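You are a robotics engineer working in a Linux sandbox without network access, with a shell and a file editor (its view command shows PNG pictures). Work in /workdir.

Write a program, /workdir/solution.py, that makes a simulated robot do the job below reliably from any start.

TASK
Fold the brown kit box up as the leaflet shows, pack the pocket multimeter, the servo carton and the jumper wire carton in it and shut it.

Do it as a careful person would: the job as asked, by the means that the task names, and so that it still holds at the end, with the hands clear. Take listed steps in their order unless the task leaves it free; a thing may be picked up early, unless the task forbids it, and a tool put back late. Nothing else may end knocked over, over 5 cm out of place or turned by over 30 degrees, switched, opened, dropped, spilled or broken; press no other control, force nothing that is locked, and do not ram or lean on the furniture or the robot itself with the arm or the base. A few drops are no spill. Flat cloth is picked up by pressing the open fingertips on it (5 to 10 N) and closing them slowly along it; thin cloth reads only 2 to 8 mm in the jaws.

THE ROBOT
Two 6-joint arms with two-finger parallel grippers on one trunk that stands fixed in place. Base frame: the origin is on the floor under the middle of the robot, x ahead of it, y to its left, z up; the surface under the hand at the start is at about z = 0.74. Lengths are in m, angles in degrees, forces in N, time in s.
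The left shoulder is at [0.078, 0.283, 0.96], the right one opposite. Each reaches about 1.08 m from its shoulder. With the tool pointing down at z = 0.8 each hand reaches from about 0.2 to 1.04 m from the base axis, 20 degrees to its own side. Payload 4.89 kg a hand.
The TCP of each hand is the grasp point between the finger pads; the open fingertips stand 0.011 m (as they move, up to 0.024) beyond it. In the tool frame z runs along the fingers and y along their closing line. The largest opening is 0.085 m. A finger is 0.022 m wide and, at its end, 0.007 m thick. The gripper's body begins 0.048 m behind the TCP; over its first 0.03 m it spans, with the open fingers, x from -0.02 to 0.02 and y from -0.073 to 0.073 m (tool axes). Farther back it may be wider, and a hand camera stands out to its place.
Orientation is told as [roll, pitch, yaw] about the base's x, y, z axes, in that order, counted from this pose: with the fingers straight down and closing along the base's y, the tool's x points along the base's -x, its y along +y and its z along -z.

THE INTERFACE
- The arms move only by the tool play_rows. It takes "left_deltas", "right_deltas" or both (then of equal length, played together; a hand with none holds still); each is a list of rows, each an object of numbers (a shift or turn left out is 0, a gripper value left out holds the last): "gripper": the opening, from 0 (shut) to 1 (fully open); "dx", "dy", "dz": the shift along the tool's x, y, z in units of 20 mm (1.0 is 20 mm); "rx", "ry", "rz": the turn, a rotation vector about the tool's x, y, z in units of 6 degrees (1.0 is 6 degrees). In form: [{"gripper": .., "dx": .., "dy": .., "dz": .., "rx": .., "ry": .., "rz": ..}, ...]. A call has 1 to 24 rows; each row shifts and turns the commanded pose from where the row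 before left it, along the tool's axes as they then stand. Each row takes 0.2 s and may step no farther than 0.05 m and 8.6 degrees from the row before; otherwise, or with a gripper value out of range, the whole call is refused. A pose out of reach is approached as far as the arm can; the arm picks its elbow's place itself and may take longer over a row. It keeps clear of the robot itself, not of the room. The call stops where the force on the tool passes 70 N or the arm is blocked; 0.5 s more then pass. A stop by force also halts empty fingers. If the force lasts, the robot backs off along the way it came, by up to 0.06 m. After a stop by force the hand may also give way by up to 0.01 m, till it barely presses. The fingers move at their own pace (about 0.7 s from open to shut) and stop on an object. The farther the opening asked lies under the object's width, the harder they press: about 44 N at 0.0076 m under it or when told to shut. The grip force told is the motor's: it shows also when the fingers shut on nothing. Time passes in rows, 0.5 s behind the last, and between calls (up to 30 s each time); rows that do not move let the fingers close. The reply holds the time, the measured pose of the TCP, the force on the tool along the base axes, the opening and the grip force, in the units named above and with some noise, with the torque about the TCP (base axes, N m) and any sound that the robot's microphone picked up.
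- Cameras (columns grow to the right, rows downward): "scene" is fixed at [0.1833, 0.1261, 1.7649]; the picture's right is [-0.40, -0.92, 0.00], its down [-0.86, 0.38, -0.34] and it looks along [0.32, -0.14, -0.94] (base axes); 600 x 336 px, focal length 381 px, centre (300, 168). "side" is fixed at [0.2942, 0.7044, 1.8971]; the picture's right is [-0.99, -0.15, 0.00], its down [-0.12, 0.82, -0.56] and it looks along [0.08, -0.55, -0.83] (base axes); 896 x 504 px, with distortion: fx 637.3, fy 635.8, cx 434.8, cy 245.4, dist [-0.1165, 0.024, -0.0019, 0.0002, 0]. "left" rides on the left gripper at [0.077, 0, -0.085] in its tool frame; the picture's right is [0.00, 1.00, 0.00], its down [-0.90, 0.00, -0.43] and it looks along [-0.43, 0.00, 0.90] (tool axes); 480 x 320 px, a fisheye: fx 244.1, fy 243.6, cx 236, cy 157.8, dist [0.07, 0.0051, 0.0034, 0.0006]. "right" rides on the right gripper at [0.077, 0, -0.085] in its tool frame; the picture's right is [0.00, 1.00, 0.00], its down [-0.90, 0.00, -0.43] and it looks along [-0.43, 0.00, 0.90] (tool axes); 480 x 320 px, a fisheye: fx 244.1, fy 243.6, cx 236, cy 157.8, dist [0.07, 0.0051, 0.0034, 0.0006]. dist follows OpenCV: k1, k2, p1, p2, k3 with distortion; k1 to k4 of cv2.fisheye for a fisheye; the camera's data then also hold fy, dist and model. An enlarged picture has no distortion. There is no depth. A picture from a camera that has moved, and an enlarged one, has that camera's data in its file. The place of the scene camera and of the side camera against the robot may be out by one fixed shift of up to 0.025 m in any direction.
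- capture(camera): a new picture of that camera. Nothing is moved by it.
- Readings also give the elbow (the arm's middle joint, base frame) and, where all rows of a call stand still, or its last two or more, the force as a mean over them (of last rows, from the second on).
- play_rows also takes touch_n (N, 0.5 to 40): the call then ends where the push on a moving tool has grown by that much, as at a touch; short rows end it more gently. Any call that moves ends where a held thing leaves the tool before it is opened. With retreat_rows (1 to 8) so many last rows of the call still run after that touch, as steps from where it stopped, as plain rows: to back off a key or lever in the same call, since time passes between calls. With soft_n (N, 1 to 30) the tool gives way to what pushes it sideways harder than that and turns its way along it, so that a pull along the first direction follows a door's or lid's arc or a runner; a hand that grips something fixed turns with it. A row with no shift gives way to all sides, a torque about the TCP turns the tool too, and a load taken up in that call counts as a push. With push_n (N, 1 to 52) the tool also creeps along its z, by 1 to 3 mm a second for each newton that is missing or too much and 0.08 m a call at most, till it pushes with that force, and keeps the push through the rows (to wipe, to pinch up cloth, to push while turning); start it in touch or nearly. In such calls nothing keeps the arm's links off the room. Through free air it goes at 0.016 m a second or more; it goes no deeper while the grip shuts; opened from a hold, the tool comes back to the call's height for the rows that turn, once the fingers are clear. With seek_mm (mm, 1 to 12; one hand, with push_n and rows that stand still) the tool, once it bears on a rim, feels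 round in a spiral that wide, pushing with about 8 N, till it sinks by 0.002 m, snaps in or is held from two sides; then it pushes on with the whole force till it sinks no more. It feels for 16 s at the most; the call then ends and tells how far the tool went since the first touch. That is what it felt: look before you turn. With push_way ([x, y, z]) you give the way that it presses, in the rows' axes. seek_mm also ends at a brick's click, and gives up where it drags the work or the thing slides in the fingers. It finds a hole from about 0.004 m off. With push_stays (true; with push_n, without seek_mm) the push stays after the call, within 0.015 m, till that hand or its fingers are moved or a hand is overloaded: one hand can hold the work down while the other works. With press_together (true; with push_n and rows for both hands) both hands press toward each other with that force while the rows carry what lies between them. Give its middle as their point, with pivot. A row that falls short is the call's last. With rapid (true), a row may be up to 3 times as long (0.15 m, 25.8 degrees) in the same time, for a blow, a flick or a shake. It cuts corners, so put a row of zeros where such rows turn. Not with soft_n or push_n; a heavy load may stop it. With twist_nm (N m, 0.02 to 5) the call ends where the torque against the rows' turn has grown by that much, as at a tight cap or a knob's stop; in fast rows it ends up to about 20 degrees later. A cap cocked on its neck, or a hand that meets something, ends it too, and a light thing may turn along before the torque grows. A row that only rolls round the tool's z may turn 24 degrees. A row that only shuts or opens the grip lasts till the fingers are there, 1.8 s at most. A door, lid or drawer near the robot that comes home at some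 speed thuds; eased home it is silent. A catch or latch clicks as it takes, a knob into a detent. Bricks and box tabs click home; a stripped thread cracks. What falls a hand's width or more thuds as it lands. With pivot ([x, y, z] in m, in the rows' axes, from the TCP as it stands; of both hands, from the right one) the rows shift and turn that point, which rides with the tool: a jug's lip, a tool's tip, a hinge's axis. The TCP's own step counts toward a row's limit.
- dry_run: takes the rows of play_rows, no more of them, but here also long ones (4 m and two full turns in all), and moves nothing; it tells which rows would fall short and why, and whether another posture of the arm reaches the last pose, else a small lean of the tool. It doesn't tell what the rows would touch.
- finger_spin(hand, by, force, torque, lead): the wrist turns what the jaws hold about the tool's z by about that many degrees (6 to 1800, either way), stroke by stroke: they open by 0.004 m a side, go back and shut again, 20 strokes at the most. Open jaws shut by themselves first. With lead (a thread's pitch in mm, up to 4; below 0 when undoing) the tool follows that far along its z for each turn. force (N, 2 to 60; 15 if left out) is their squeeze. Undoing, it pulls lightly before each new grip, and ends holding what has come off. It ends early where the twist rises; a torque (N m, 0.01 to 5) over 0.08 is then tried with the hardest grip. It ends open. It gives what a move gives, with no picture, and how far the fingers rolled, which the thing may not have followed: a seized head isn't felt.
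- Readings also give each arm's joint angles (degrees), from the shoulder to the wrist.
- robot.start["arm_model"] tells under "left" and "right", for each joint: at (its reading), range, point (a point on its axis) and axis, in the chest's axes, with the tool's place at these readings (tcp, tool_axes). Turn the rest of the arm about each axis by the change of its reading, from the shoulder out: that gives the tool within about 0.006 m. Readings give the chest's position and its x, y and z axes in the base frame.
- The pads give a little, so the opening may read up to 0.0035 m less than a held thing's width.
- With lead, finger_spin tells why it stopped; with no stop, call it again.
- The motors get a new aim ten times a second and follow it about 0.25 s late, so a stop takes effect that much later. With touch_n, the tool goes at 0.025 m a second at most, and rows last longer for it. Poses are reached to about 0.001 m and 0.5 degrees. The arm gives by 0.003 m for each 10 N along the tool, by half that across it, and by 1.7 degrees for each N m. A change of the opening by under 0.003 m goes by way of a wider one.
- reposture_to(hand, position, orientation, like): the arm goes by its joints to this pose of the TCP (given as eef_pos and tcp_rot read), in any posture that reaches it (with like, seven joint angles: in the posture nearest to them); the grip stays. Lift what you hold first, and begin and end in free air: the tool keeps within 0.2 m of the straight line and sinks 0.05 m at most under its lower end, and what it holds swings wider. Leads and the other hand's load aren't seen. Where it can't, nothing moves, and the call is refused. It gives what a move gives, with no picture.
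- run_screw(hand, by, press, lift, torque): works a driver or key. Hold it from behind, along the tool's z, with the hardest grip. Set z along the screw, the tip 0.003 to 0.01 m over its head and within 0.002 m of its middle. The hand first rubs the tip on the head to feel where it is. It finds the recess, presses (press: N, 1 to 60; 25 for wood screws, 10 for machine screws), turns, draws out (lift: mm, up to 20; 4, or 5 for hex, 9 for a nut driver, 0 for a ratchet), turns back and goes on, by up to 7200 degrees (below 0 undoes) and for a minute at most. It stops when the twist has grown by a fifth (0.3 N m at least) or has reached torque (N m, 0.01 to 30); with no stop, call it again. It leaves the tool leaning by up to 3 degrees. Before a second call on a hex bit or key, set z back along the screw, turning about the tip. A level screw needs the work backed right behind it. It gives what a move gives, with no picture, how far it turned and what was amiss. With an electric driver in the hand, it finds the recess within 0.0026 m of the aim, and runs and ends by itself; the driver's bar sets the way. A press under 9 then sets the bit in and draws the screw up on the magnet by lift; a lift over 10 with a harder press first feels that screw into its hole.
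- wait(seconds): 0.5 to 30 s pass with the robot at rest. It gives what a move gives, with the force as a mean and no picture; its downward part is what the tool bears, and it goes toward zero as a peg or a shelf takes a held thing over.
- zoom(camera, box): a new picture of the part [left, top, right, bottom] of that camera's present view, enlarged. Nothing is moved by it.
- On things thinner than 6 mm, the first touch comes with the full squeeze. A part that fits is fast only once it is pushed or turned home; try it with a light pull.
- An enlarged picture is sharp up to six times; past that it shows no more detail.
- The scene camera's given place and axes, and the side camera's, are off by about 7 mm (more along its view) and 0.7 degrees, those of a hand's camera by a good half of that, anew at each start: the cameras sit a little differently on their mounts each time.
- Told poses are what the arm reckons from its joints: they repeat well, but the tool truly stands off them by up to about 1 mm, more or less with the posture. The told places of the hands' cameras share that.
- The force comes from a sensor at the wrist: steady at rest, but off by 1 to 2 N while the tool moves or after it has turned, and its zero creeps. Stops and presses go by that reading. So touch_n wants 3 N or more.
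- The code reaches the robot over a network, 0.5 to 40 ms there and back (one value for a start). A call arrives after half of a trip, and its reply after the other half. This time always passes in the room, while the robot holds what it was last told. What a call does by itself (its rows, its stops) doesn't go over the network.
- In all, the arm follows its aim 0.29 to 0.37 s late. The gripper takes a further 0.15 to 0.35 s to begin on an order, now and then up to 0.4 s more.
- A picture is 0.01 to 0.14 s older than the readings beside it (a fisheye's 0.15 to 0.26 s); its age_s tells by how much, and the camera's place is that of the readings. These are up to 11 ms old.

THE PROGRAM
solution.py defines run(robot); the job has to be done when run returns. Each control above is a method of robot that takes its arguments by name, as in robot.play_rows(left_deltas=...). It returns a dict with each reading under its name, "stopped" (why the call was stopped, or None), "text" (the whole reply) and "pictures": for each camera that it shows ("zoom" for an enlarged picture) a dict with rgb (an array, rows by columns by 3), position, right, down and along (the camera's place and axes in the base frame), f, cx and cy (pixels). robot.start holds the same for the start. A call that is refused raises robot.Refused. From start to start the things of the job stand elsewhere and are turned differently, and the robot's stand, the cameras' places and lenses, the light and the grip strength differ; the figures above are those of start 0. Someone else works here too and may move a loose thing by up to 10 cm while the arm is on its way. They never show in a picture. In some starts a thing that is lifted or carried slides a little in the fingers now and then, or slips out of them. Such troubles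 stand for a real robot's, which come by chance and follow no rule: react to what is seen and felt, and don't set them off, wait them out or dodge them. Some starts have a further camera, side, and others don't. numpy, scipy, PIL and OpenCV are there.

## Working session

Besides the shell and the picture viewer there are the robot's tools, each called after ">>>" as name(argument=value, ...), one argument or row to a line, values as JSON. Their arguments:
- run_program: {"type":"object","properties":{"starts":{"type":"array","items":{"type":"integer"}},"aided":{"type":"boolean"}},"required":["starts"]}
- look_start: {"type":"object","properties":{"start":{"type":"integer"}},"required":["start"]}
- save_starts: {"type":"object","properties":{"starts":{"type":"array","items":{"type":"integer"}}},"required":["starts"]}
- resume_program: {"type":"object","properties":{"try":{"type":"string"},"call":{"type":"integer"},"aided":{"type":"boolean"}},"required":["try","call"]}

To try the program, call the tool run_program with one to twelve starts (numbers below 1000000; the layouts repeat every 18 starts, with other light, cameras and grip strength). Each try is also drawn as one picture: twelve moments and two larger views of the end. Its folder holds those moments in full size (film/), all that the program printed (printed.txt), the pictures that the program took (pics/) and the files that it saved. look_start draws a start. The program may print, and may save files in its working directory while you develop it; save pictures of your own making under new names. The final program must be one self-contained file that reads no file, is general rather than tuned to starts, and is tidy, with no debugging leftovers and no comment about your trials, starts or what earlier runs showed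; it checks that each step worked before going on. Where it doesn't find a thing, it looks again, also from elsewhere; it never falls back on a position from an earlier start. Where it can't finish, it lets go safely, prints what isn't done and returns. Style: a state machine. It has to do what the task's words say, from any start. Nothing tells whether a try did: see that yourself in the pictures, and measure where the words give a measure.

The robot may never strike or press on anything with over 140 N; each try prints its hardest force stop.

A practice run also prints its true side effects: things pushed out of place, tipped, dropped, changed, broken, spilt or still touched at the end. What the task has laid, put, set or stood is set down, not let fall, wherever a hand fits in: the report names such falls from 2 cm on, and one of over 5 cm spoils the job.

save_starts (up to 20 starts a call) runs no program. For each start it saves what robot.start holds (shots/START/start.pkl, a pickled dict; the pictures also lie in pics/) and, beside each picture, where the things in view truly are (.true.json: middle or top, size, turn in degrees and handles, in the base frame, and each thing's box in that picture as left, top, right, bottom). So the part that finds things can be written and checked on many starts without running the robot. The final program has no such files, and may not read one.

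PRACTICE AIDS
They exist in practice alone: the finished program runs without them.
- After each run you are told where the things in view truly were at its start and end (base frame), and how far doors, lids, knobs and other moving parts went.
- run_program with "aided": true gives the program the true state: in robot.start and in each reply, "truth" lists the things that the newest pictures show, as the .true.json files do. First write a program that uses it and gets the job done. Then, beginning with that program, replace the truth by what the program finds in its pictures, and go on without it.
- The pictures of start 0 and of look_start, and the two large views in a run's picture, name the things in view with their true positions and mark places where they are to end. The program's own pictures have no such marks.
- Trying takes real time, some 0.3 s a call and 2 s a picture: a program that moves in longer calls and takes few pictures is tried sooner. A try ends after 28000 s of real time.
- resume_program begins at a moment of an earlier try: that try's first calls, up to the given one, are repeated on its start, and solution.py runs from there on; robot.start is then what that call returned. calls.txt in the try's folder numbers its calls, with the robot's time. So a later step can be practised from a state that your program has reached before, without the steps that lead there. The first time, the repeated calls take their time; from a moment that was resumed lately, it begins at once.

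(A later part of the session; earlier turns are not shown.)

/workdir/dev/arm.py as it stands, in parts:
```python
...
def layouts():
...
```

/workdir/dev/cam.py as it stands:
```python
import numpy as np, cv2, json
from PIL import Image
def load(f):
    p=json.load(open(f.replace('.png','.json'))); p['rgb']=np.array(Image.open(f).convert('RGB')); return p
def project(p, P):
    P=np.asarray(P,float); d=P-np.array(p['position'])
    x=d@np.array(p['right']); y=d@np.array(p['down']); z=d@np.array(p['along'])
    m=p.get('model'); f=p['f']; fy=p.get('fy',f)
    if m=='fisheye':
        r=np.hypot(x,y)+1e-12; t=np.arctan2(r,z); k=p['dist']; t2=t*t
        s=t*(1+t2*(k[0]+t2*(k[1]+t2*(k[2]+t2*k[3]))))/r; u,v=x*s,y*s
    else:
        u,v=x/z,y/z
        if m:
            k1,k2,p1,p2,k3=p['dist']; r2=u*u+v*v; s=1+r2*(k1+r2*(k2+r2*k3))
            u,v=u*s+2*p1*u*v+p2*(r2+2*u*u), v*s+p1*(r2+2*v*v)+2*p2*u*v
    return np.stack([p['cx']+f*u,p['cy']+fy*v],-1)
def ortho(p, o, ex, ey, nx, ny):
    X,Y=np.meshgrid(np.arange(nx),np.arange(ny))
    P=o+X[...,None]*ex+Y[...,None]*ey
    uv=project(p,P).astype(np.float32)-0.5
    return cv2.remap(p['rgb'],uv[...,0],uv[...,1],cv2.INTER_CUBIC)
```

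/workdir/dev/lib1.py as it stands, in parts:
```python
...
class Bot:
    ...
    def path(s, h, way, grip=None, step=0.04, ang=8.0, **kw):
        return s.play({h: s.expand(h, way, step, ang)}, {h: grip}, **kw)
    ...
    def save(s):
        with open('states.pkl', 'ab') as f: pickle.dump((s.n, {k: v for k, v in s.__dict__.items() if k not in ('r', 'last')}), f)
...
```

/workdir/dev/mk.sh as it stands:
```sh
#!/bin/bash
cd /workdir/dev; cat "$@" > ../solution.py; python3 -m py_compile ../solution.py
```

```bash
cd /workdir; ls runs/003_start0/pics; cat runs/003_start0/pics/003_right.json; cat shots/0/pics/000_scene.true.json | head -c 3000
```

```text
000_left.json
000_left.png
000_right.json
000_right.png
000_scene.json
000_scene.png
000_side.json
000_side.png
003_right.json
003_right.png
006_right.json
006_right.png
008_right.json
008_right.png
010_right.json
010_right.png
013_right.json
013_right.png
028_zoom.json
028_zoom.png
{"position": [0.3944, -0.1838, 1.0717], "right": [0.3089, 0.9511, -0.0025], "down": [0.9511, -0.3089, -0.0022], "along": [-0.0028, -0.0016, -1.0], "f": 244.1, "cx": 236.0, "cy": 157.8, "fy": 243.6, "dist": [0.07, 0.0051, 0.0034, 0.0006], "model": "fisheye", "age_s": 0.236}{"time_s": 0.0, "things": [{"name": "brown kit box", "centre": [0.416, -0.117, 0.741], "size": [0.203, 0.163, 0.003], "yaw": 162.0, "tilt": 0, "foot_top_z": [0.74, 0.743], "box": [312, 147, 383, 225]}, {"name": "pocket multimeter", "centre": [0.303, 0.266, 0.748], "size": [0.054, 0.09, 0.017], "yaw": -105.0, "tilt": 0, "foot_top_z": [0.74, 0.757], "box": [216, 263, 240, 303]}, {"name": "brown kit box inside", "top": [0.416, -0.118, 0.743], "size": [0.176, 0.126], "yaw": 162.0}, {"name": "servo carton", "centre": [0.414, 0.177, 0.75], "size": [0.066, 0.044, 0.021], "yaw":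 75.0, "tilt": 0, "foot_top_z": [0.74, 0.761], "box": [231, 217, 259, 238]}, {"name": "jumper wire carton", "centre": [0.548, 0.143, 0.748], "size": [0.086, 0.038, 0.017], "yaw": -132.0, "tilt": 0, "foot_top_z": [0.74, 0.757], "box": [222, 166, 257, 190]}, {"name": "box leaflet", "centre": [0.729, -0.027, 0.873], "size": [0.42, 0.193, 0.265], "yaw": -87.0, "tilt": 0, "foot_top_z": [0.74, 1.005], "box": [170, 0, 351, 159]}, {"name": "brown kit box left back ear", "centre": [0.504, -0.255, 0.741], "handles": [[0.489, -0.271, 0.741]], "moves": "turns", "axis": [-0.95, 0.3, 0.0], "pivot": [0.513, -0.229, 0.741], "now": 0.0, "shut_open": [90.0, 0.0], "box": [366, 132, 388, 147]}, {"name": "wiring chart", "centre": [0.747, 0.585, 0.915], "size": [0.42, 0.183, 0.35], "yaw": -90.0, "tilt": 0, "foot_top_z": [0.74, 1.09], "box": [0, 57, 147, 230]}, {"name": "brown kit box left side", "centre": [0.536, -0.154, 0.741], "moves": "turns", "axis": [-0.3, -0.95, 0.0], "pivot": [0.513, -0.147, 0.741], "now": 0.0, "shut_open": [90.0, 0.0], "box": [312, 132, 369, 153]}, {"name": "yellow patch plug", "centre": [0.45, 0.328, 0.746], "size": [0.012, 0.012, 0.061], "yaw": -90.0, "tilt": 90, "foot_top_z": [0.74, 0.752], "box": [183, 227, 191, 249]}, {"name": "yellow patch plug", "centre": [0.45, 0.418, 0.746], "size": [0.012, 0.012, 0.061], "yaw": -90.0, "tilt": 90, "foot_top_z": [0.74, 0.752], "box": [149, 241, 158, 264]}, {"name": "blue patch plug", "centre": [0.45, 0.473, 0.746], "size": [0.012, 0.012, 0.061], "yaw": -90.0, "tilt": 90, "foot_top_z": [0.74, 0.752], "box": [128, 250, 137, 273]}, {"name": "brown kit box left lid wing", "centre": [0.463, -0.351, 0.741], "handles": [[0.473, -0.366, 0.741]], "moves": "turns", "axis": [-0.3, -0.95, 0.0], "pivot": [0.446, -0.343, 0.741], "now": 0.0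, "shut_open": [90.0, 0.0], "box": [389, 130, 438, 147]}, {"name": "brown kit box left front ear", "centre": [0.568, -0.052, 0.741], "handles": [[0.566, -0.027, 0.741]], "moves": "turns", "axis": [0.95, -0.3, 0.0], "pivot": [0.56, -0.08, 0.741], "now": -0.0, "shut_open": [90.0, 0.0], "box": [291, 138, 313, 154]}, {"name": "yellow patch lead", "centre": [0.349, 0.373, 0.743], "corners": [[0.307, 0.342, 0.742], [0.419, 0.328, 0.746], [0.419, 0.418, 0.746], [0.307, 0.404, 0.742]], "top_z": 0.746, "box": [156, 249, 202, 306]}, {"name": "blue patch plug", "centre": [0.45, 0.563, 0.746], "size": [0.012, 0.012, 0.061], "ya
```

View /workdir/start0/pics/000_side.png

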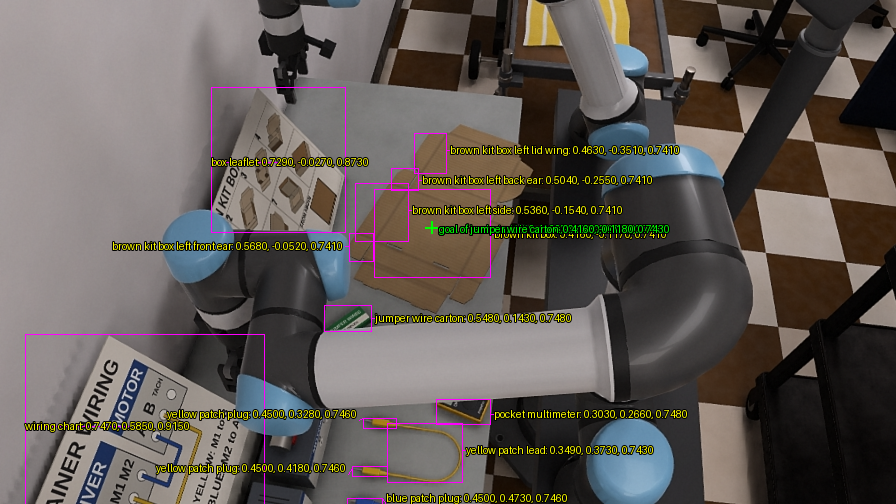

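View /workdir/runs/003_start0/pics/003_right.png

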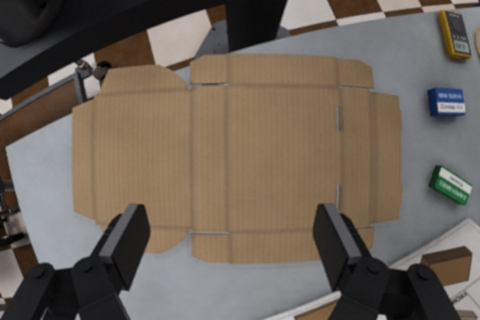

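```bash
cd /workdir/dev; cat > /tmp/ov.py <<'E'
import sys; sys.path.insert(0,'/workdir/dev')
from cam import *
from scipy.spatial.transform import Rotation as Rot
R=Rot.from_euler('z',-18,degrees=True).as_matrix(); c=np.array([.416,-.117,.743])
half=[(0,181.5),(39,181.5),(41,184.5),(71,184.5),(73,181.5),(96,181.5),(100,136.3),(100,81.5),(101.5,81.5),(101.5,78),(104,78),(104,135),(135,135),(148,125),(148,78),(149.5,78),(149.5,-78),(148,-78),(148,-125),(135,-135),(104,-135),(104,-78),(101.5,-81.5),(100,-81.5),(100,-129.7),(97,-129.7),(97,-137),(125,-150),(137,-180),(137,-264),(97,-275),(97,-282.5),(91,-282.5),(81,-322.5),(0,-322.5)]
poly=np.array(half+[(-a,b) for a,b in half[::-1]])
ims=[]
for n,(v0,v1) in (('006',(40,200)),('008',(-200,-40)),('010',(-340,-180))):
    p=load(f'/workdir/runs/003_start0/pics/{n}_right.png'); k=3
    ex=R@np.array([1,0,0])/1000/k; ey=R@np.array([0,-1,0])/1000/k
    o=c+R@np.array([-170,v1,0])/1000
    im=ortho(p,o,ex,ey,340*k,(v1-v0)*k)
    q=np.stack([(poly[:,0]+170)*k,(v1-poly[:,1])*k],1)
    cv2.polylines(im,[(q*16).astype(np.int32)],True,(255,0,0),1,cv2.LINE_AA,4); ims.append(im)
Image.fromarray(np.vstack(ims)).save('/tmp/m.png')
E
python3 /tmp/ov.py
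```

```text
(no output)
```

View /tmp/m.png

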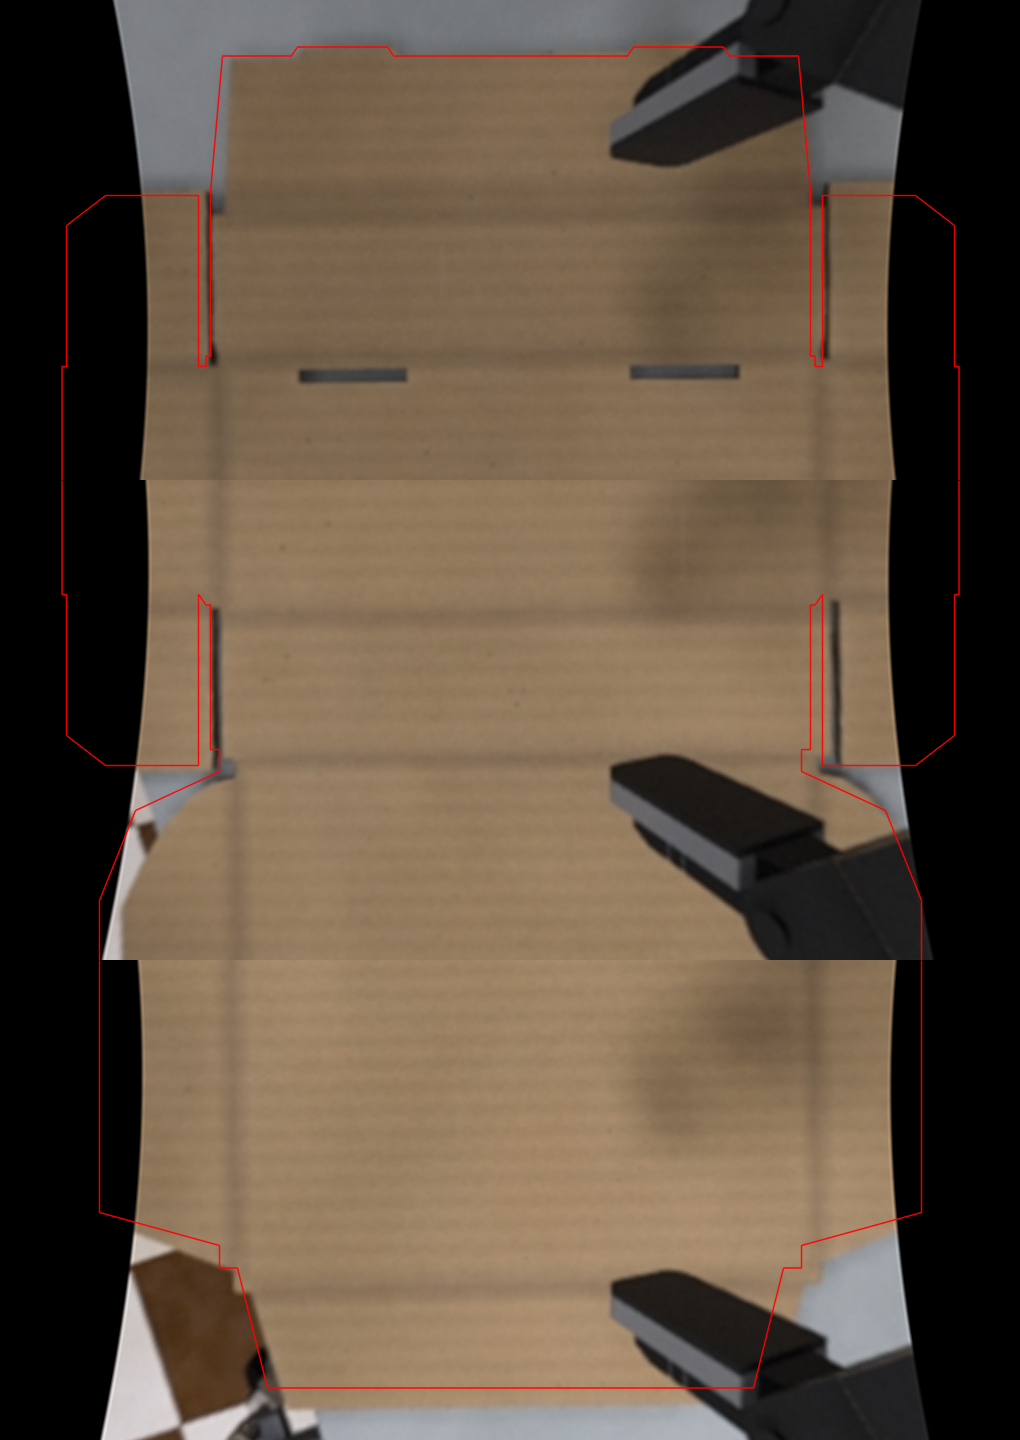

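```bash
cd /workdir/dev; head -14 ../runs/003_start0/calls.txt | cut -c1-150; python3 - <<'E'
from arm import *
import pickle
for n,l in enumerate(layouts()):
    st=pickle.load(open(f'/workdir/shots/{n}/start.pkl','rb'))
    b=l['brown kit box']; lf=l.get('box leaflet',{}); wc=l.get('wiring chart',{})
    print(n,b['centre'],b['yaw'],b['foot_top_z'],'L',np.round(st['left_eef_pos'],2),'R',np.round(st['right_eef_pos'],2),'leaf',lf.get('centre'),'chart',wc.get('centre'),list(st['pictures']))
print(sorted({k for l in layouts() for k in l if 'brown' not in k}))
E
```

```text
1 1.8 s play_rows
2 3.5 s play_rows
3 3.5 s capture
4 5.4 s play_rows
5 5.5 s capture
6 7.3 s play_rows
7 7.3 s capture
8 8.8 s play_rows
9 8.8 s capture
10 10.6 s play_rows
11 10.6 s capture
12 12.0 s play_rows
13 13.9 s play_rows
14 14.9 s wait
0 [0.416, -0.117, 0.741] 162.0 [0.74, 0.743] L [0.6  0.35 1.05] R [ 0.73 -0.28  0.98] leaf [0.729, -0.027, 0.873] chart [0.747, 0.585, 0.915] ['scene', 'right', 'left', 'side']
1 [0.419, -0.158, 0.741] -179.0 [0.74, 0.743] L [0.65 0.34 1.05] R [ 0.55 -0.26  0.99] leaf [0.718, -0.078, 0.873] chart [0.747, 0.535, 0.915] ['scene', 'right', 'left', 'side']
2 [0.382, -0.068, 0.741] -161.0 [0.74, 0.743] L [0.6  0.4  1.06] R [ 0.56 -0.19  1.07] leaf [0.695, -0.09, 0.873] chart [0.697, 0.585, 0.915] ['scene', 'right', 'left', 'side']
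3 [0.398, -0.194, 0.741] 168.0 [0.74, 0.743] L [0.55 0.13 1.06] R [ 0.57 -0.28  1.01] leaf [0.677, -0.257, 0.873] chart None ['scene', 'right', 'left', 'side']
4 [0.415, -0.209, 0.741] 152.0 [0.74, 0.743] L [0.55 0.13 0.98] R [ 0.59 -0.35  1.08] leaf [0.736, -0.315, 0.873] chart None ['scene', 'right', 'left', 'side']
5 [0.377, -0.204, 0.741] -161.0 [0.74, 0.743] L [0.64 0.25 0.98] R [ 0.68 -0.34  0.98] leaf [0.676, -0.122, 0.873] chart [0.697, 0.485, 0.915] ['scene', 'right', 'left', 'side']
6 [0.452, -0.176, 0.741] 165.0 [0.74, 0.743] L [0.6  0.14 1.08] R [ 0.68 -0.28  0.99] leaf [0.743, -0.167, 0.873] chart None ['scene', 'right', 'left', 'side']
7 [0.46, -0.179, 0.741] 174.0 [0.74, 0.743] L [0.53 0.19 1.06] R [ 0.6  -0.31  1.  ] leaf [0.761, -0.156, 0.873] chart None ['scene', 'right', 'left', 'side']
8 [0.451, -0.09, 0.741] 177.0 [0.74, 0.743] L [0.52 0.35 1.06] R [ 0.58 -0.23  0.99] leaf [0.779, -0.122, 0.873] chart None ['scene', 'right', 'left', 'side']
9 [0.517, -0.127, 0.741] 163.0 [0.74, 0.743] L [0.53 0.19 1.06] R [ 0.54 -0.16  1.04] leaf [0.795, -0.19, 0.873] chart None ['scene', 'right', 'left', 'side']
10 [0.393, -0.267, 0.741] 168.0 [0.74, 0.743] L [0.55 0.1  1.07] R [ 0.5  -0.33  1.06] leaf [0.694, -0.237, 0.873] chart None ['scene', 'right', 'left', 'side']
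11 [0.472, -0.124, 0.741] 177.0 [0.74, 0.743] L [0.53 0.19 1.05] R [ 0.56 -0.27  0.99] leaf [0.77, -0.169, 0.873] chart None ['scene', 'right', 'left', 'side']
12 [0.407, -0.176, 0.741] 156.0 [0.74, 0.743] L [0.68 0.28 0.98] R [ 0.62 -0.41  1.08] leaf [0.717, -0.173, 0.873] chart [0.747, 0.485, 0.915] ['scene', 'right', 'left', 'side']
13 [0.51, -0.166, 0.741] 170.0 [0.74, 0.743] L [0.68 0.33 1.08] R [ 0.69 -0.38  1.  ] leaf [0.781, -0.162, 0.873] chart [0.797, 0.535, 0.915] ['scene', 'right', 'left', 'side']
14 [0.347, -0.115, 0.741] 178.0 [0.74, 0.743] L [0.55 0.3  0.97] R [ 0.6  -0.24  1.06] leaf [0.658, -0.251, 0.873] chart [0.697, 0.485, 0.915] ['scene', 'right', 'left', 'side']
15 [0.492, -0.223, 0.741] -179.0 [0.74, 0.743] L [0.55 0.13 1.02] R [ 0.55 -0.37  1.08] leaf None chart None ['scene', 'right', 'left', 'side']
16 [0.413, -0.193, 0.741] 169.0 [0.74, 0.743] L [0.54 0.14 1.05] R [ 0.67 -0.29  1.03] leaf [0.72, -0.101, 0.873] chart None ['scene', 'right', 'left', 'side']
17 [0.456, -0.155, 0.741] 175.0 [0.74, 0.743] L [0.52 0.2  1.02] R [ 0.6  -0.26  1.05] leaf [0.744, -0.091, 0.873] chart None ['scene', 'right', 'left', 'side']
['blue patch lead', 'blue patch plug', 'box leaflet', 'jumper wire carton', 'pocket multimeter', 'servo carton', 'wiring chart', 'yellow patch lead', 'yellow patch plug']
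```

```bash
cd /workdir/dev; cat > s1.py <<'E'
"""Folds the kit box, packs the multimeter and the two cartons in it and shuts it.

Lengths are in mm and angles in degrees. The box frame has its origin on the table under the
middle of the base panel, v towards the front wall (the lid lies at -v), u across and z up.
"""
from collections import Counter, namedtuple

import cv2
import numpy as np
from scipy.optimize import least_squares
from scipy.spatial.transform import Rotation

LEFT, RIGHT = "left", "right"
TABLE = 740.0
OPEN = 85.0
DOWN = np.diag([-1.0, 1.0, -1.0])
MID_YAW = {LEFT: -40.0, RIGHT: 30.0}

Way = namedtuple("Way", "pos rot width")


class Setback(Exception):
    """A step did not go as planned."""


# ---------------------------------------------------------------------------- geometry

def vec(*values):
    return np.array(values, float)


def sind(angle):
    return np.sin(np.radians(angle))


def cosd(angle):
    return np.cos(np.radians(angle))


def wrap(angle, period=360.0):
    return (angle + period / 2) % period - period / 2


def turn(axes, angles):
    return Rotation.from_euler(axes, angles, degrees=True).as_matrix()


def tool(yaw, lean_u=0.0, lean_v=0.0):
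    """Tool axes with the fingers down, turned by yaw, the wrist leaning towards +u and +v."""
    return turn("YXZ", (lean_u, -lean_v, yaw)) @ DOWN


def tip_length(width):
    """How far the fingertips stand beyond the TCP at an opening."""
    return 23.5 + 57.15 * (np.sqrt(1 - (width / 114.3 - 0.1115) ** 2) - 0.9938)


class Frame:
    """A pose on the table."""

    def __init__(self, x, y, yaw):
        self.x, self.y, self.yaw = x, y, yaw
        self.origin, self.rot = vec(x, y, TABLE), turn("z", yaw)

    def world(self, points):
        return self.origin + np.asarray(points, float) @ self.rot.T

    def local(self, points):
        return (np.asarray(points, float) - self.origin) @ self.rot

    def tip(self, point, rot, spot=(0, 0), width=0.0):
        """The waypoint that puts a spot (tool x, y) of the fingers' end at a point."""
        rot = self.rot @ rot
        return Way(self.world(point) - rot @ vec(*spot, tip_length(width)), rot, width)


# ---------------------------------------------------------------------------- motion

class Hands:
    """Moves both hands through waypoints and keeps their readings."""

    def __init__(self, robot):
        self.robot, self.reading, self.clicks = robot, robot.start, 0
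        self.aim = {hand: self.pose(hand) for hand in (LEFT, RIGHT)}

    def call(self, name, **arguments):
        reply = getattr(self.robot, name)(**arguments)
        if "left_eef_pos" in reply:
            self.reading = reply
        for line in reply["text"].splitlines():
            if "heard" in line:
                self.clicks += line.count("click")
        return reply

    def pose(self, hand):
        return Way(1000 * vec(*self.reading[hand + "_eef_pos"]),
                   turn("xyz", self.reading[hand + "_tcp_rot"]) @ DOWN,
                   1000 * self.reading[hand + "_width"])

    def tip(self, hand):
        pose = self.pose(hand)
        return pose.pos + pose.rot[:, 2] * tip_length(pose.width)

    def force(self, hand):
        return vec(*self.reading[hand + "_wrist_force"])

    def wait(self, seconds):
        self.call("wait", seconds=seconds)

    def relax(self, hand):
        """Takes the place where the hand stands as its aim."""
        self.aim[hand] = self.pose(hand)._replace(width=self.aim[hand].width)

    def _divide(self, hand, ways, step, swing):
        """Cuts a path into steps, turning the way round that the wrist allows."""
        def angles(way):
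            lean_u, lean_v, yaw = Rotation.from_matrix(way.rot @ DOWN).as_euler("YXZ", degrees=True)
            return vec(lean_u, lean_v, MID_YAW[hand] + wrap(yaw - MID_YAW[hand]))

        last, steps = self.aim[hand], []
        for way in ways:
            shift, start = way.pos - last.pos, angles(last)
            spin = angles(way) - start
            sweep = np.hypot(abs(spin[0]) + abs(spin[2]), spin[1])
            count = max(1, int(np.ceil(max(np.linalg.norm(shift) / step, sweep / swing))))
            for share in np.arange(1, count + 1) / count:
                steps.append(Way(last.pos + share * shift,
                                 turn("YXZ", start + share * spin) @ DOWN, way.width))
            last = way
        return steps

    def _rows(self, hand, steps):
        last, rows = self.aim[hand], []
        for way in steps:
            shift = last.rot.T @ (way.pos - last.pos) / 20
            spin = np.degrees(Rotation.from_matrix(last.rot.T @ way.rot).as_rotvec()) / 6
            row = dict(zip(("dx", "dy", "dz", "rx", "ry", "rz"), map(float, (*shift, *spin))))
            if abs(way.width - last.width) >= 3.2:
                row["gripper"] = float(np.clip(way.width / OPEN, 0, 1))
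            else:
                way = way._replace(width=last.width)
            rows.append(row)
            last = way
        return rows, last

    def attempt(self, left=(), right=(), step=45.0, swing=8.4, **options):
        """Plays the paths of both hands together; returns why they stopped early, or None."""
        plan = {hand: self._divide(hand, ways, step, swing)
                for hand, ways in ((LEFT, left), (RIGHT, right)) if len(ways)}
        count = max(map(len, plan.values()))
        plan = {hand: steps + steps[-1:] * (count - len(steps)) for hand, steps in plan.items()}
        for first in range(0, count, 24):
            batch = {hand: self._rows(hand, steps[first:first + 24]) for hand, steps in plan.items()}
            reply = self.call("play_rows", **options,
                              **{hand + "_deltas": rows for hand, (rows, _) in batch.items()})
            for hand, (_, last) in batch.items():
                self.aim[hand] = last
            if reply["stopped"]:
                self.relax(LEFT)
                self.relax(RIGHT)
                return reply["stopped"]
            for hand in plan:
                if hand + " hand out of reach" in reply["text"]:
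                    self.relax(hand)
        return None

    def both(self, left=(), right=(), **options):
        stopped = self.attempt(left, right, **options)
        if stopped:
            raise Setback("a move was stopped: " + stopped)

    def move(self, hand, ways, **options):
        self.both(**{hand: ways}, **options)

    def raised(self, hand, height):
        """The hand's aim, lifted if need be till the TCP is so high over the table."""
        aim = self.aim[hand]
        return aim._replace(pos=vec(*aim.pos[:2], max(aim.pos[2], TABLE + height)))

E
cat > t_survey.py <<'E'
def run(robot):
    H = Hands(robot); W = Frame(420, -160, 0)
    b = [t for t in robot.start['truth'] if t['name'] == 'brown kit box'][0]
    def shoot():
        H.wait(0.5)
        for h in (LEFT, RIGHT): H.call('capture', camera=h)
    H.both([H.raised(LEFT, 370)], [H.raised(RIGHT, 370)])
    H.both([W.tip((-20, 300, 350), tool(0, 8), width=OPEN)], [W.tip((-20, -80, 350), tool(0, 8), width=OPEN)]); shoot()
    B = Frame(1000 * b['centre'][0], 1000 * b['centre'][1], 0)
    H.both([B.tip((0, 140, 300), tool(-90), width=OPEN)], [B.tip((0, -240, 300), tool(90), width=OPEN)]); shoot()
    H.both([B.tip((40, 130, 280), tool(-180, -8), width=OPEN)], [B.tip((40, -220, 280), tool(180, -8), width=OPEN)]); shoot()
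    print(H.reading['time_s'], H.reading['text'])
E
./mk.sh s1.py t_survey.py
```

```text
(no output)
```

>>> run_program(
  starts=[0,1,2,3,4,5,9,10,13,14,15,17],
  aided=true,
)

```text
start 0: the program ran to its end; ended at 13 s after 13 calls; force stops 0; side effects: none; picture: runs/036_start0/film.png
truly, at the start (base frame, m): brown kit box middle [0.416, -0.117, 0.741], turned 162.0 degrees; pocket multimeter middle [0.303, 0.266, 0.748], turned -105.0 degrees; brown kit box inside top [0.416, -0.118, 0.743], turned 162.0 degrees; servo carton middle [0.414, 0.177, 0.75], turned 75.0 degrees; jumper wire carton middle [0.548, 0.143, 0.748], turned -132.0 degrees; box leaflet middle [0.729, -0.027, 0.873], turned -87.0 degrees; brown kit box left back ear middle [0.504, -0.255, 0.741], turned to 0.0 degrees (shut 90.0, open 0.0); wiring chart middle [0.747, 0.585, 0.915], turned -90.0 degrees; brown kit box left side middle [0.536, -0.154, 0.741], turned to 0.0 degrees (shut 90.0, open 0.0); yellow patch plug middle [0.45, 0.328, 0.746], turned -90.0 degrees; yellow patch plug middle [0.45, 0.418, 0.746], turned -90.0 degrees; blue patch plug middle [0.45, 0.473, 0.746], turned -90.0 degrees; brown kit box left lid wing middle [0.463, -0.351, 0.741], turned to 0.0 degrees (shut 90.0, open 0.0); brown kit box left front ear middle [0.568, -0.052, 0.741], turned to -0.0 degrees (shut 90.0, open 0.0); yellow patch lead middle [0.349, 0.373, 0.743]; blue patch plug middle [0.45, 0.563, 0.746], turned -90.0 degrees
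truly, at the end (base frame, m): brown kit box middle [0.416, -0.117, 0.741], turned 162.0 degrees; pocket multimeter middle [0.303, 0.266, 0.748], turned -105.0 degrees; brown kit box inside top [0.416, -0.118, 0.743], turned 162.0 degrees; servo carton middle [0.414, 0.177, 0.75], turned 75.0 degrees; jumper wire carton middle [0.548, 0.143, 0.748], turned -132.0 degrees; brown kit box wall top middle [0.456, 0.01, 0.741], turned to -0.0 degrees (shut 90.0, open 0.0); brown kit box inner wall middle [0.464, 0.036, 0.741], turned to 0.0 degrees (shut 90.0, open 0.0); brown kit box left lid wing middle [0.463, -0.351, 0.741], turned to 0.0 degrees (shut 90.0, open 0.0); brown kit box front wall middle [0.448, -0.016, 0.741], turned to -0.0 degrees (shut 90.0, open 0.0); brown kit box lid middle [0.354, -0.313, 0.741], turned to 0.0 degrees (shut 90.0, open 0.0); brown kit box left back ear middle [0.504, -0.255, 0.741], turned to 0.0 degrees (shut 90.0, open 0.0); brown kit box right front ear middle [0.329, 0.024, 0.741], turned to -0.0 degrees (shut 90.0, open 0.0); brown kit box left front ear middle [0.568, -0.052, 0.741], turned to -0.0 degrees (shut 90.0, open 0.0); brown kit box back wall middle [0.384, -0.217, 0.741], turned to -0.0 degrees (shut 90.0, open 0.0); brown kit box lid flap middle [0.325, -0.405, 0.741], turned to 0.0 degrees (shut 90.0, open 0.0); brown kit box right side middle [0.296, -0.079, 0.741], turned to 0.0 degrees (shut 90.0, open 0.0)
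truly, parts that move: brown kit box left back ear turns from 90 (shut) to 0 (open) degrees: 0 at the start, 0 to 0 on the way, 0 at the end; brown kit box left side turns from 90 (shut) to 0 (open) degrees: 0 at the start, 0 to 0 on the way, 0 at the end; brown kit box left lid wing turns from 90 (shut) to 0 (open) degrees: 0 at the start, 0 to 0 on the way, 0 at the end; brown kit box left front ear turns from 90 (shut) to 0 (open) degrees: -0 at the start, -0 to -0 on the way, -0 at the end; brown kit box back wall turns from 90 (shut) to 0 (open) degrees: -0 at the start, -0 to -0 on the way, -0 at the end; brown kit box lid turns from 90 (shut) to 0 (open) degrees: 0 at the start, 0 to 0 on the way, 0 at the end; brown kit box inner wall turns from 90 (shut) to 0 (open) degrees: 0 at the start, 0 to 0 on the way, 0 at the end; brown kit box right front ear turns from 90 (shut) to 0 (open) degrees: -0 at the start, -0 to -0 on the way, -0 at the end
12.9 time_s: 12.9
left_eef_pos: [0.4515, 0.0137, 1.0326]
left_tcp_rot: [0.9, 7.1, -172.5]
left_wrist_force: [-4.0, 6.4, 1.7]
left_mean force: [-3.84, 6.27, 1.51]
left_ft_torque: [-0.78, -0.46, -0.18]
left_width: 0.085
left_gripper_force: 0.0
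left_joint angles: [34.1, 7.3, 0.0, 100.4, 113.6, 94.1, -138.6]
left_elbow: [0.101, 0.3839, 1.3821]
right_eef_pos: [0.449, -0.3381, 1.0337]
right_tcp_rot: [-1.5, 6.5, 166.9]
right_wrist_force: [-4.4, -4.0, 2.2]
right_mean force: [-4.35, -3.88, 2.23]
right_ft_torque: [0.62, -0.34, 0.16]
right_width: 0.085
right_gripper_force: 0.1
right_joint angles: [-8.5, -18.3, 0.0, 123.2, 111.6, 89.0, -175.4]
right_elbow: [-0.0708, -0.3929, 1.364]
chest position: [0.0, 0.0001, 0.9601]
chest axes: [[1.0, 0.0, 0.0], [0.0, 1.0, 0.0], [0.0, 0.0, 1.0]]

start 1: the program ran to its end; ended at 13 s after 13 calls; force stops 0; side effects: none; picture: runs/036_start1/film.png
truly, at the start (base frame, m): brown kit box middle [0.419, -0.158, 0.741], turned -179.0 degrees; pocket multimeter middle [0.335, 0.196, 0.748], turned -55.0 degrees; brown kit box inside top [0.419, -0.159, 0.743], turned -179.0 degrees; servo carton middle [0.467, 0.133, 0.75], turned -90.0 degrees; jumper wire carton middle [0.609, 0.196, 0.748], turned -159.0 degrees; brown kit box left back ear middle [0.547, -0.26, 0.741], turned to 0.0 degrees (shut 90.0, open 0.0); brown kit box left lid wing middle [0.539, -0.365, 0.741], turned to 0.0 degrees (shut 90.0, open 0.0); brown kit box left side middle [0.545, -0.155, 0.741], turned to 0.0 degrees (shut 90.0, open 0.0); brown kit box back wall middle [0.421, -0.263, 0.741], turned to -0.0 degrees (shut 90.0, open 0.0); wiring chart middle [0.747, 0.535, 0.915], turned -90.0 degrees; brown kit box lid middle [0.423, -0.364, 0.741], turned to 0.0 degrees (shut 90.0, open 0.0); box leaflet middle [0.718, -0.078, 0.873], turned -96.0 degrees; brown kit box left front ear middle [0.542, -0.048, 0.741], turned to -0.0 degrees (shut 90.0, open 0.0); brown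 kit box lid flap middle [0.425, -0.46, 0.741], turned to 0.0 degrees (shut 90.0, open 0.0); brown kit box front wall middle [0.417, -0.052, 0.741], turned to -0.0 degrees (shut 90.0, open 0.0); brown kit box right back ear middle [0.296, -0.265, 0.741], turned to 0.0 degrees (shut 90.0, open 0.0)
truly, at the end (base frame, m): brown kit box middle [0.419, -0.158, 0.741], turned -179.0 degrees; pocket multimeter middle [0.335, 0.196, 0.748], turned -55.0 degrees; brown kit box inside top [0.419, -0.159, 0.743], turned -179.0 degrees; servo carton middle [0.467, 0.133, 0.75], turned -90.0 degrees; jumper wire carton middle [0.609, 0.196, 0.748], turned -159.0 degrees; brown kit box lid middle [0.423, -0.364, 0.741], turned to 0.0 degrees (shut 90.0, open 0.0); brown kit box wall top middle [0.416, -0.025, 0.741], turned to -0.0 degrees (shut 90.0, open 0.0); brown kit box front wall middle [0.417, -0.052, 0.741], turned to -0.0 degrees (shut 90.0, open 0.0); brown kit box inner wall middle [0.416, 0.002, 0.741], turned to -0.0 degrees (shut 90.0, open 0.0); brown kit box lid flap middle [0.425, -0.46, 0.741], turned to 0.0 degrees (shut 90.0, open 0.0); brown kit box left lid wing middle [0.539, -0.365, 0.741], turned to 0.0 degrees (shut 90.0, open 0.0); brown kit box left front ear middle [0.542, -0.048, 0.741], turned to -0.0 degrees (shut 90.0, open 0.0); brown kit box back wall middle [0.421, -0.263, 0.741], turned to -0.0 degrees (shut 90.0, open 0.0); brown kit box right lid wing middle [0.308, -0.369, 0.741], turned to 0.0 degrees (shut 90.0, open 0.0); brown kit box left back ear middle [0.547, -0.26, 0.741], turned to 0.0 degrees (shut 90.0, open 0.0); brown kit box left side middle [0.545, -0.155, 0.741], turned to 0.0 degrees (shut 90.0, open 0.0)
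truly, parts that move: brown kit box left back ear turns from 90 (shut) to 0 (open) degrees: 0 at the start, 0 to 0 on the way, 0 at the end; brown kit box left lid wing turns from 90 (shut) to 0 (open) degrees: 0 at the start, 0 to 0 on the way, 0 at the end; brown kit box left side turns from 90 (shut) to 0 (open) degrees: 0 at the start, 0 to 0 on the way, 0 at the end; brown kit box back wall turns from 90 (shut) to 0 (open) degrees: -0 at the start, -0 to -0 on the way, -0 at the end; brown kit box lid turns from 90 (shut) to 0 (open) degrees: 0 at the start, 0 to 0 on the way, 0 at the end; brown kit box left front ear turns from 90 (shut) to 0 (open) degrees: -0 at the start, -0 to -0 on the way, -0 at the end; brown kit box lid flap turns from 90 (shut) to 0 (open) degrees: 0 at the start, 0 to 0 on the way, 0 at the end; brown kit box front wall turns from 90 (shut) to 0 (open) degrees: -0 at the start, -0 to -0 on the way, -0 at the end
12.9 time_s: 12.9
left_eef_pos: [0.451, -0.0262, 1.0343]
left_tcp_rot: [1.8, 6.6, -164.6]
left_wrist_force: [-3.5, -2.9, -0.2]
left_mean force: [-3.6, -2.93, -0.15]
left_ft_torque: [0.26, -0.39, 0.06]
left_width: 0.0851
left_gripper_force: 0.0
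left_joint angles: [37.4, 11.4, 0.0, 95.2, 111.9, 94.1, -127.5]
left_elbow: [0.1219, 0.364, 1.377]
right_eef_pos: [0.4494, -0.3811, 1.0352]
right_tcp_rot: [-2.1, 6.0, 160.1]
right_wrist_force: [-3.3, 0.0, -1.2]
right_mean force: [-3.19, 0.04, -1.14]
right_ft_torque: [0.12, -0.52, 0.12]
right_width: 0.0851
right_gripper_force: 0.0
right_joint angles: [-15.4, -19.2, 0.0, 123.4, 110.3, 88.3, -175.6]
right_elbow: [-0.0731, -0.3759, 1.3611]
chest position: [0.0, 0.0001, 0.9602]
chest axes: [[1.0, 0.0, 0.0], [0.0, 1.0, 0.0], [0.0, 0.0, 1.0]]

start 2: the program ran to its end; ended at 13 s after 13 calls; force stops 0; side effects: none; picture: runs/036_start2/film.png
truly, at the start (base frame, m): brown kit box middle [0.382, -0.068, 0.741], turned -161.0 degrees; pocket multimeter middle [0.287, 0.152, 0.748], turned 160.0 degrees; brown kit box inside top [0.383, -0.07, 0.743], turned -161.0 degrees; servo carton middle [0.41, 0.188, 0.75], turned -165.0 degrees; jumper wire carton middle [0.512, 0.15, 0.748], turned 125.0 degrees; wiring chart middle [0.697, 0.585, 0.915], turned -90.0 degrees; box leaflet middle [0.695, -0.09, 0.873], turned -90.0 degrees; brown kit box left lid wing middle [0.56, -0.228, 0.741], turned to 0.0 degrees (shut 90.0, open 0.0); brown kit box left back ear middle [0.535, -0.126, 0.741], turned to 0.0 degrees (shut 90.0, open 0.0); brown kit box lid middle [0.45, -0.263, 0.741], turned to 0.0 degrees (shut 90.0, open 0.0); brown kit box back wall middle [0.417, -0.168, 0.741], turned to -0.0 degrees (shut 90.0, open 0.0); yellow patch plug middle [0.4, 0.418, 0.746], turned -90.0 degrees; brown kit box left side middle [0.501, -0.027, 0.741], turned to 0.0 degrees (shut 90.0, open 0.0); blue patch plug middle [0.4, 0.473, 0.746],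 turned -90.0 degrees; yellow patch plug middle [0.4, 0.328, 0.746], turned -90.0 degrees; brown kit box lid flap middle [0.482, -0.354, 0.741], turned to 0.0 degrees (shut 90.0, open 0.0)
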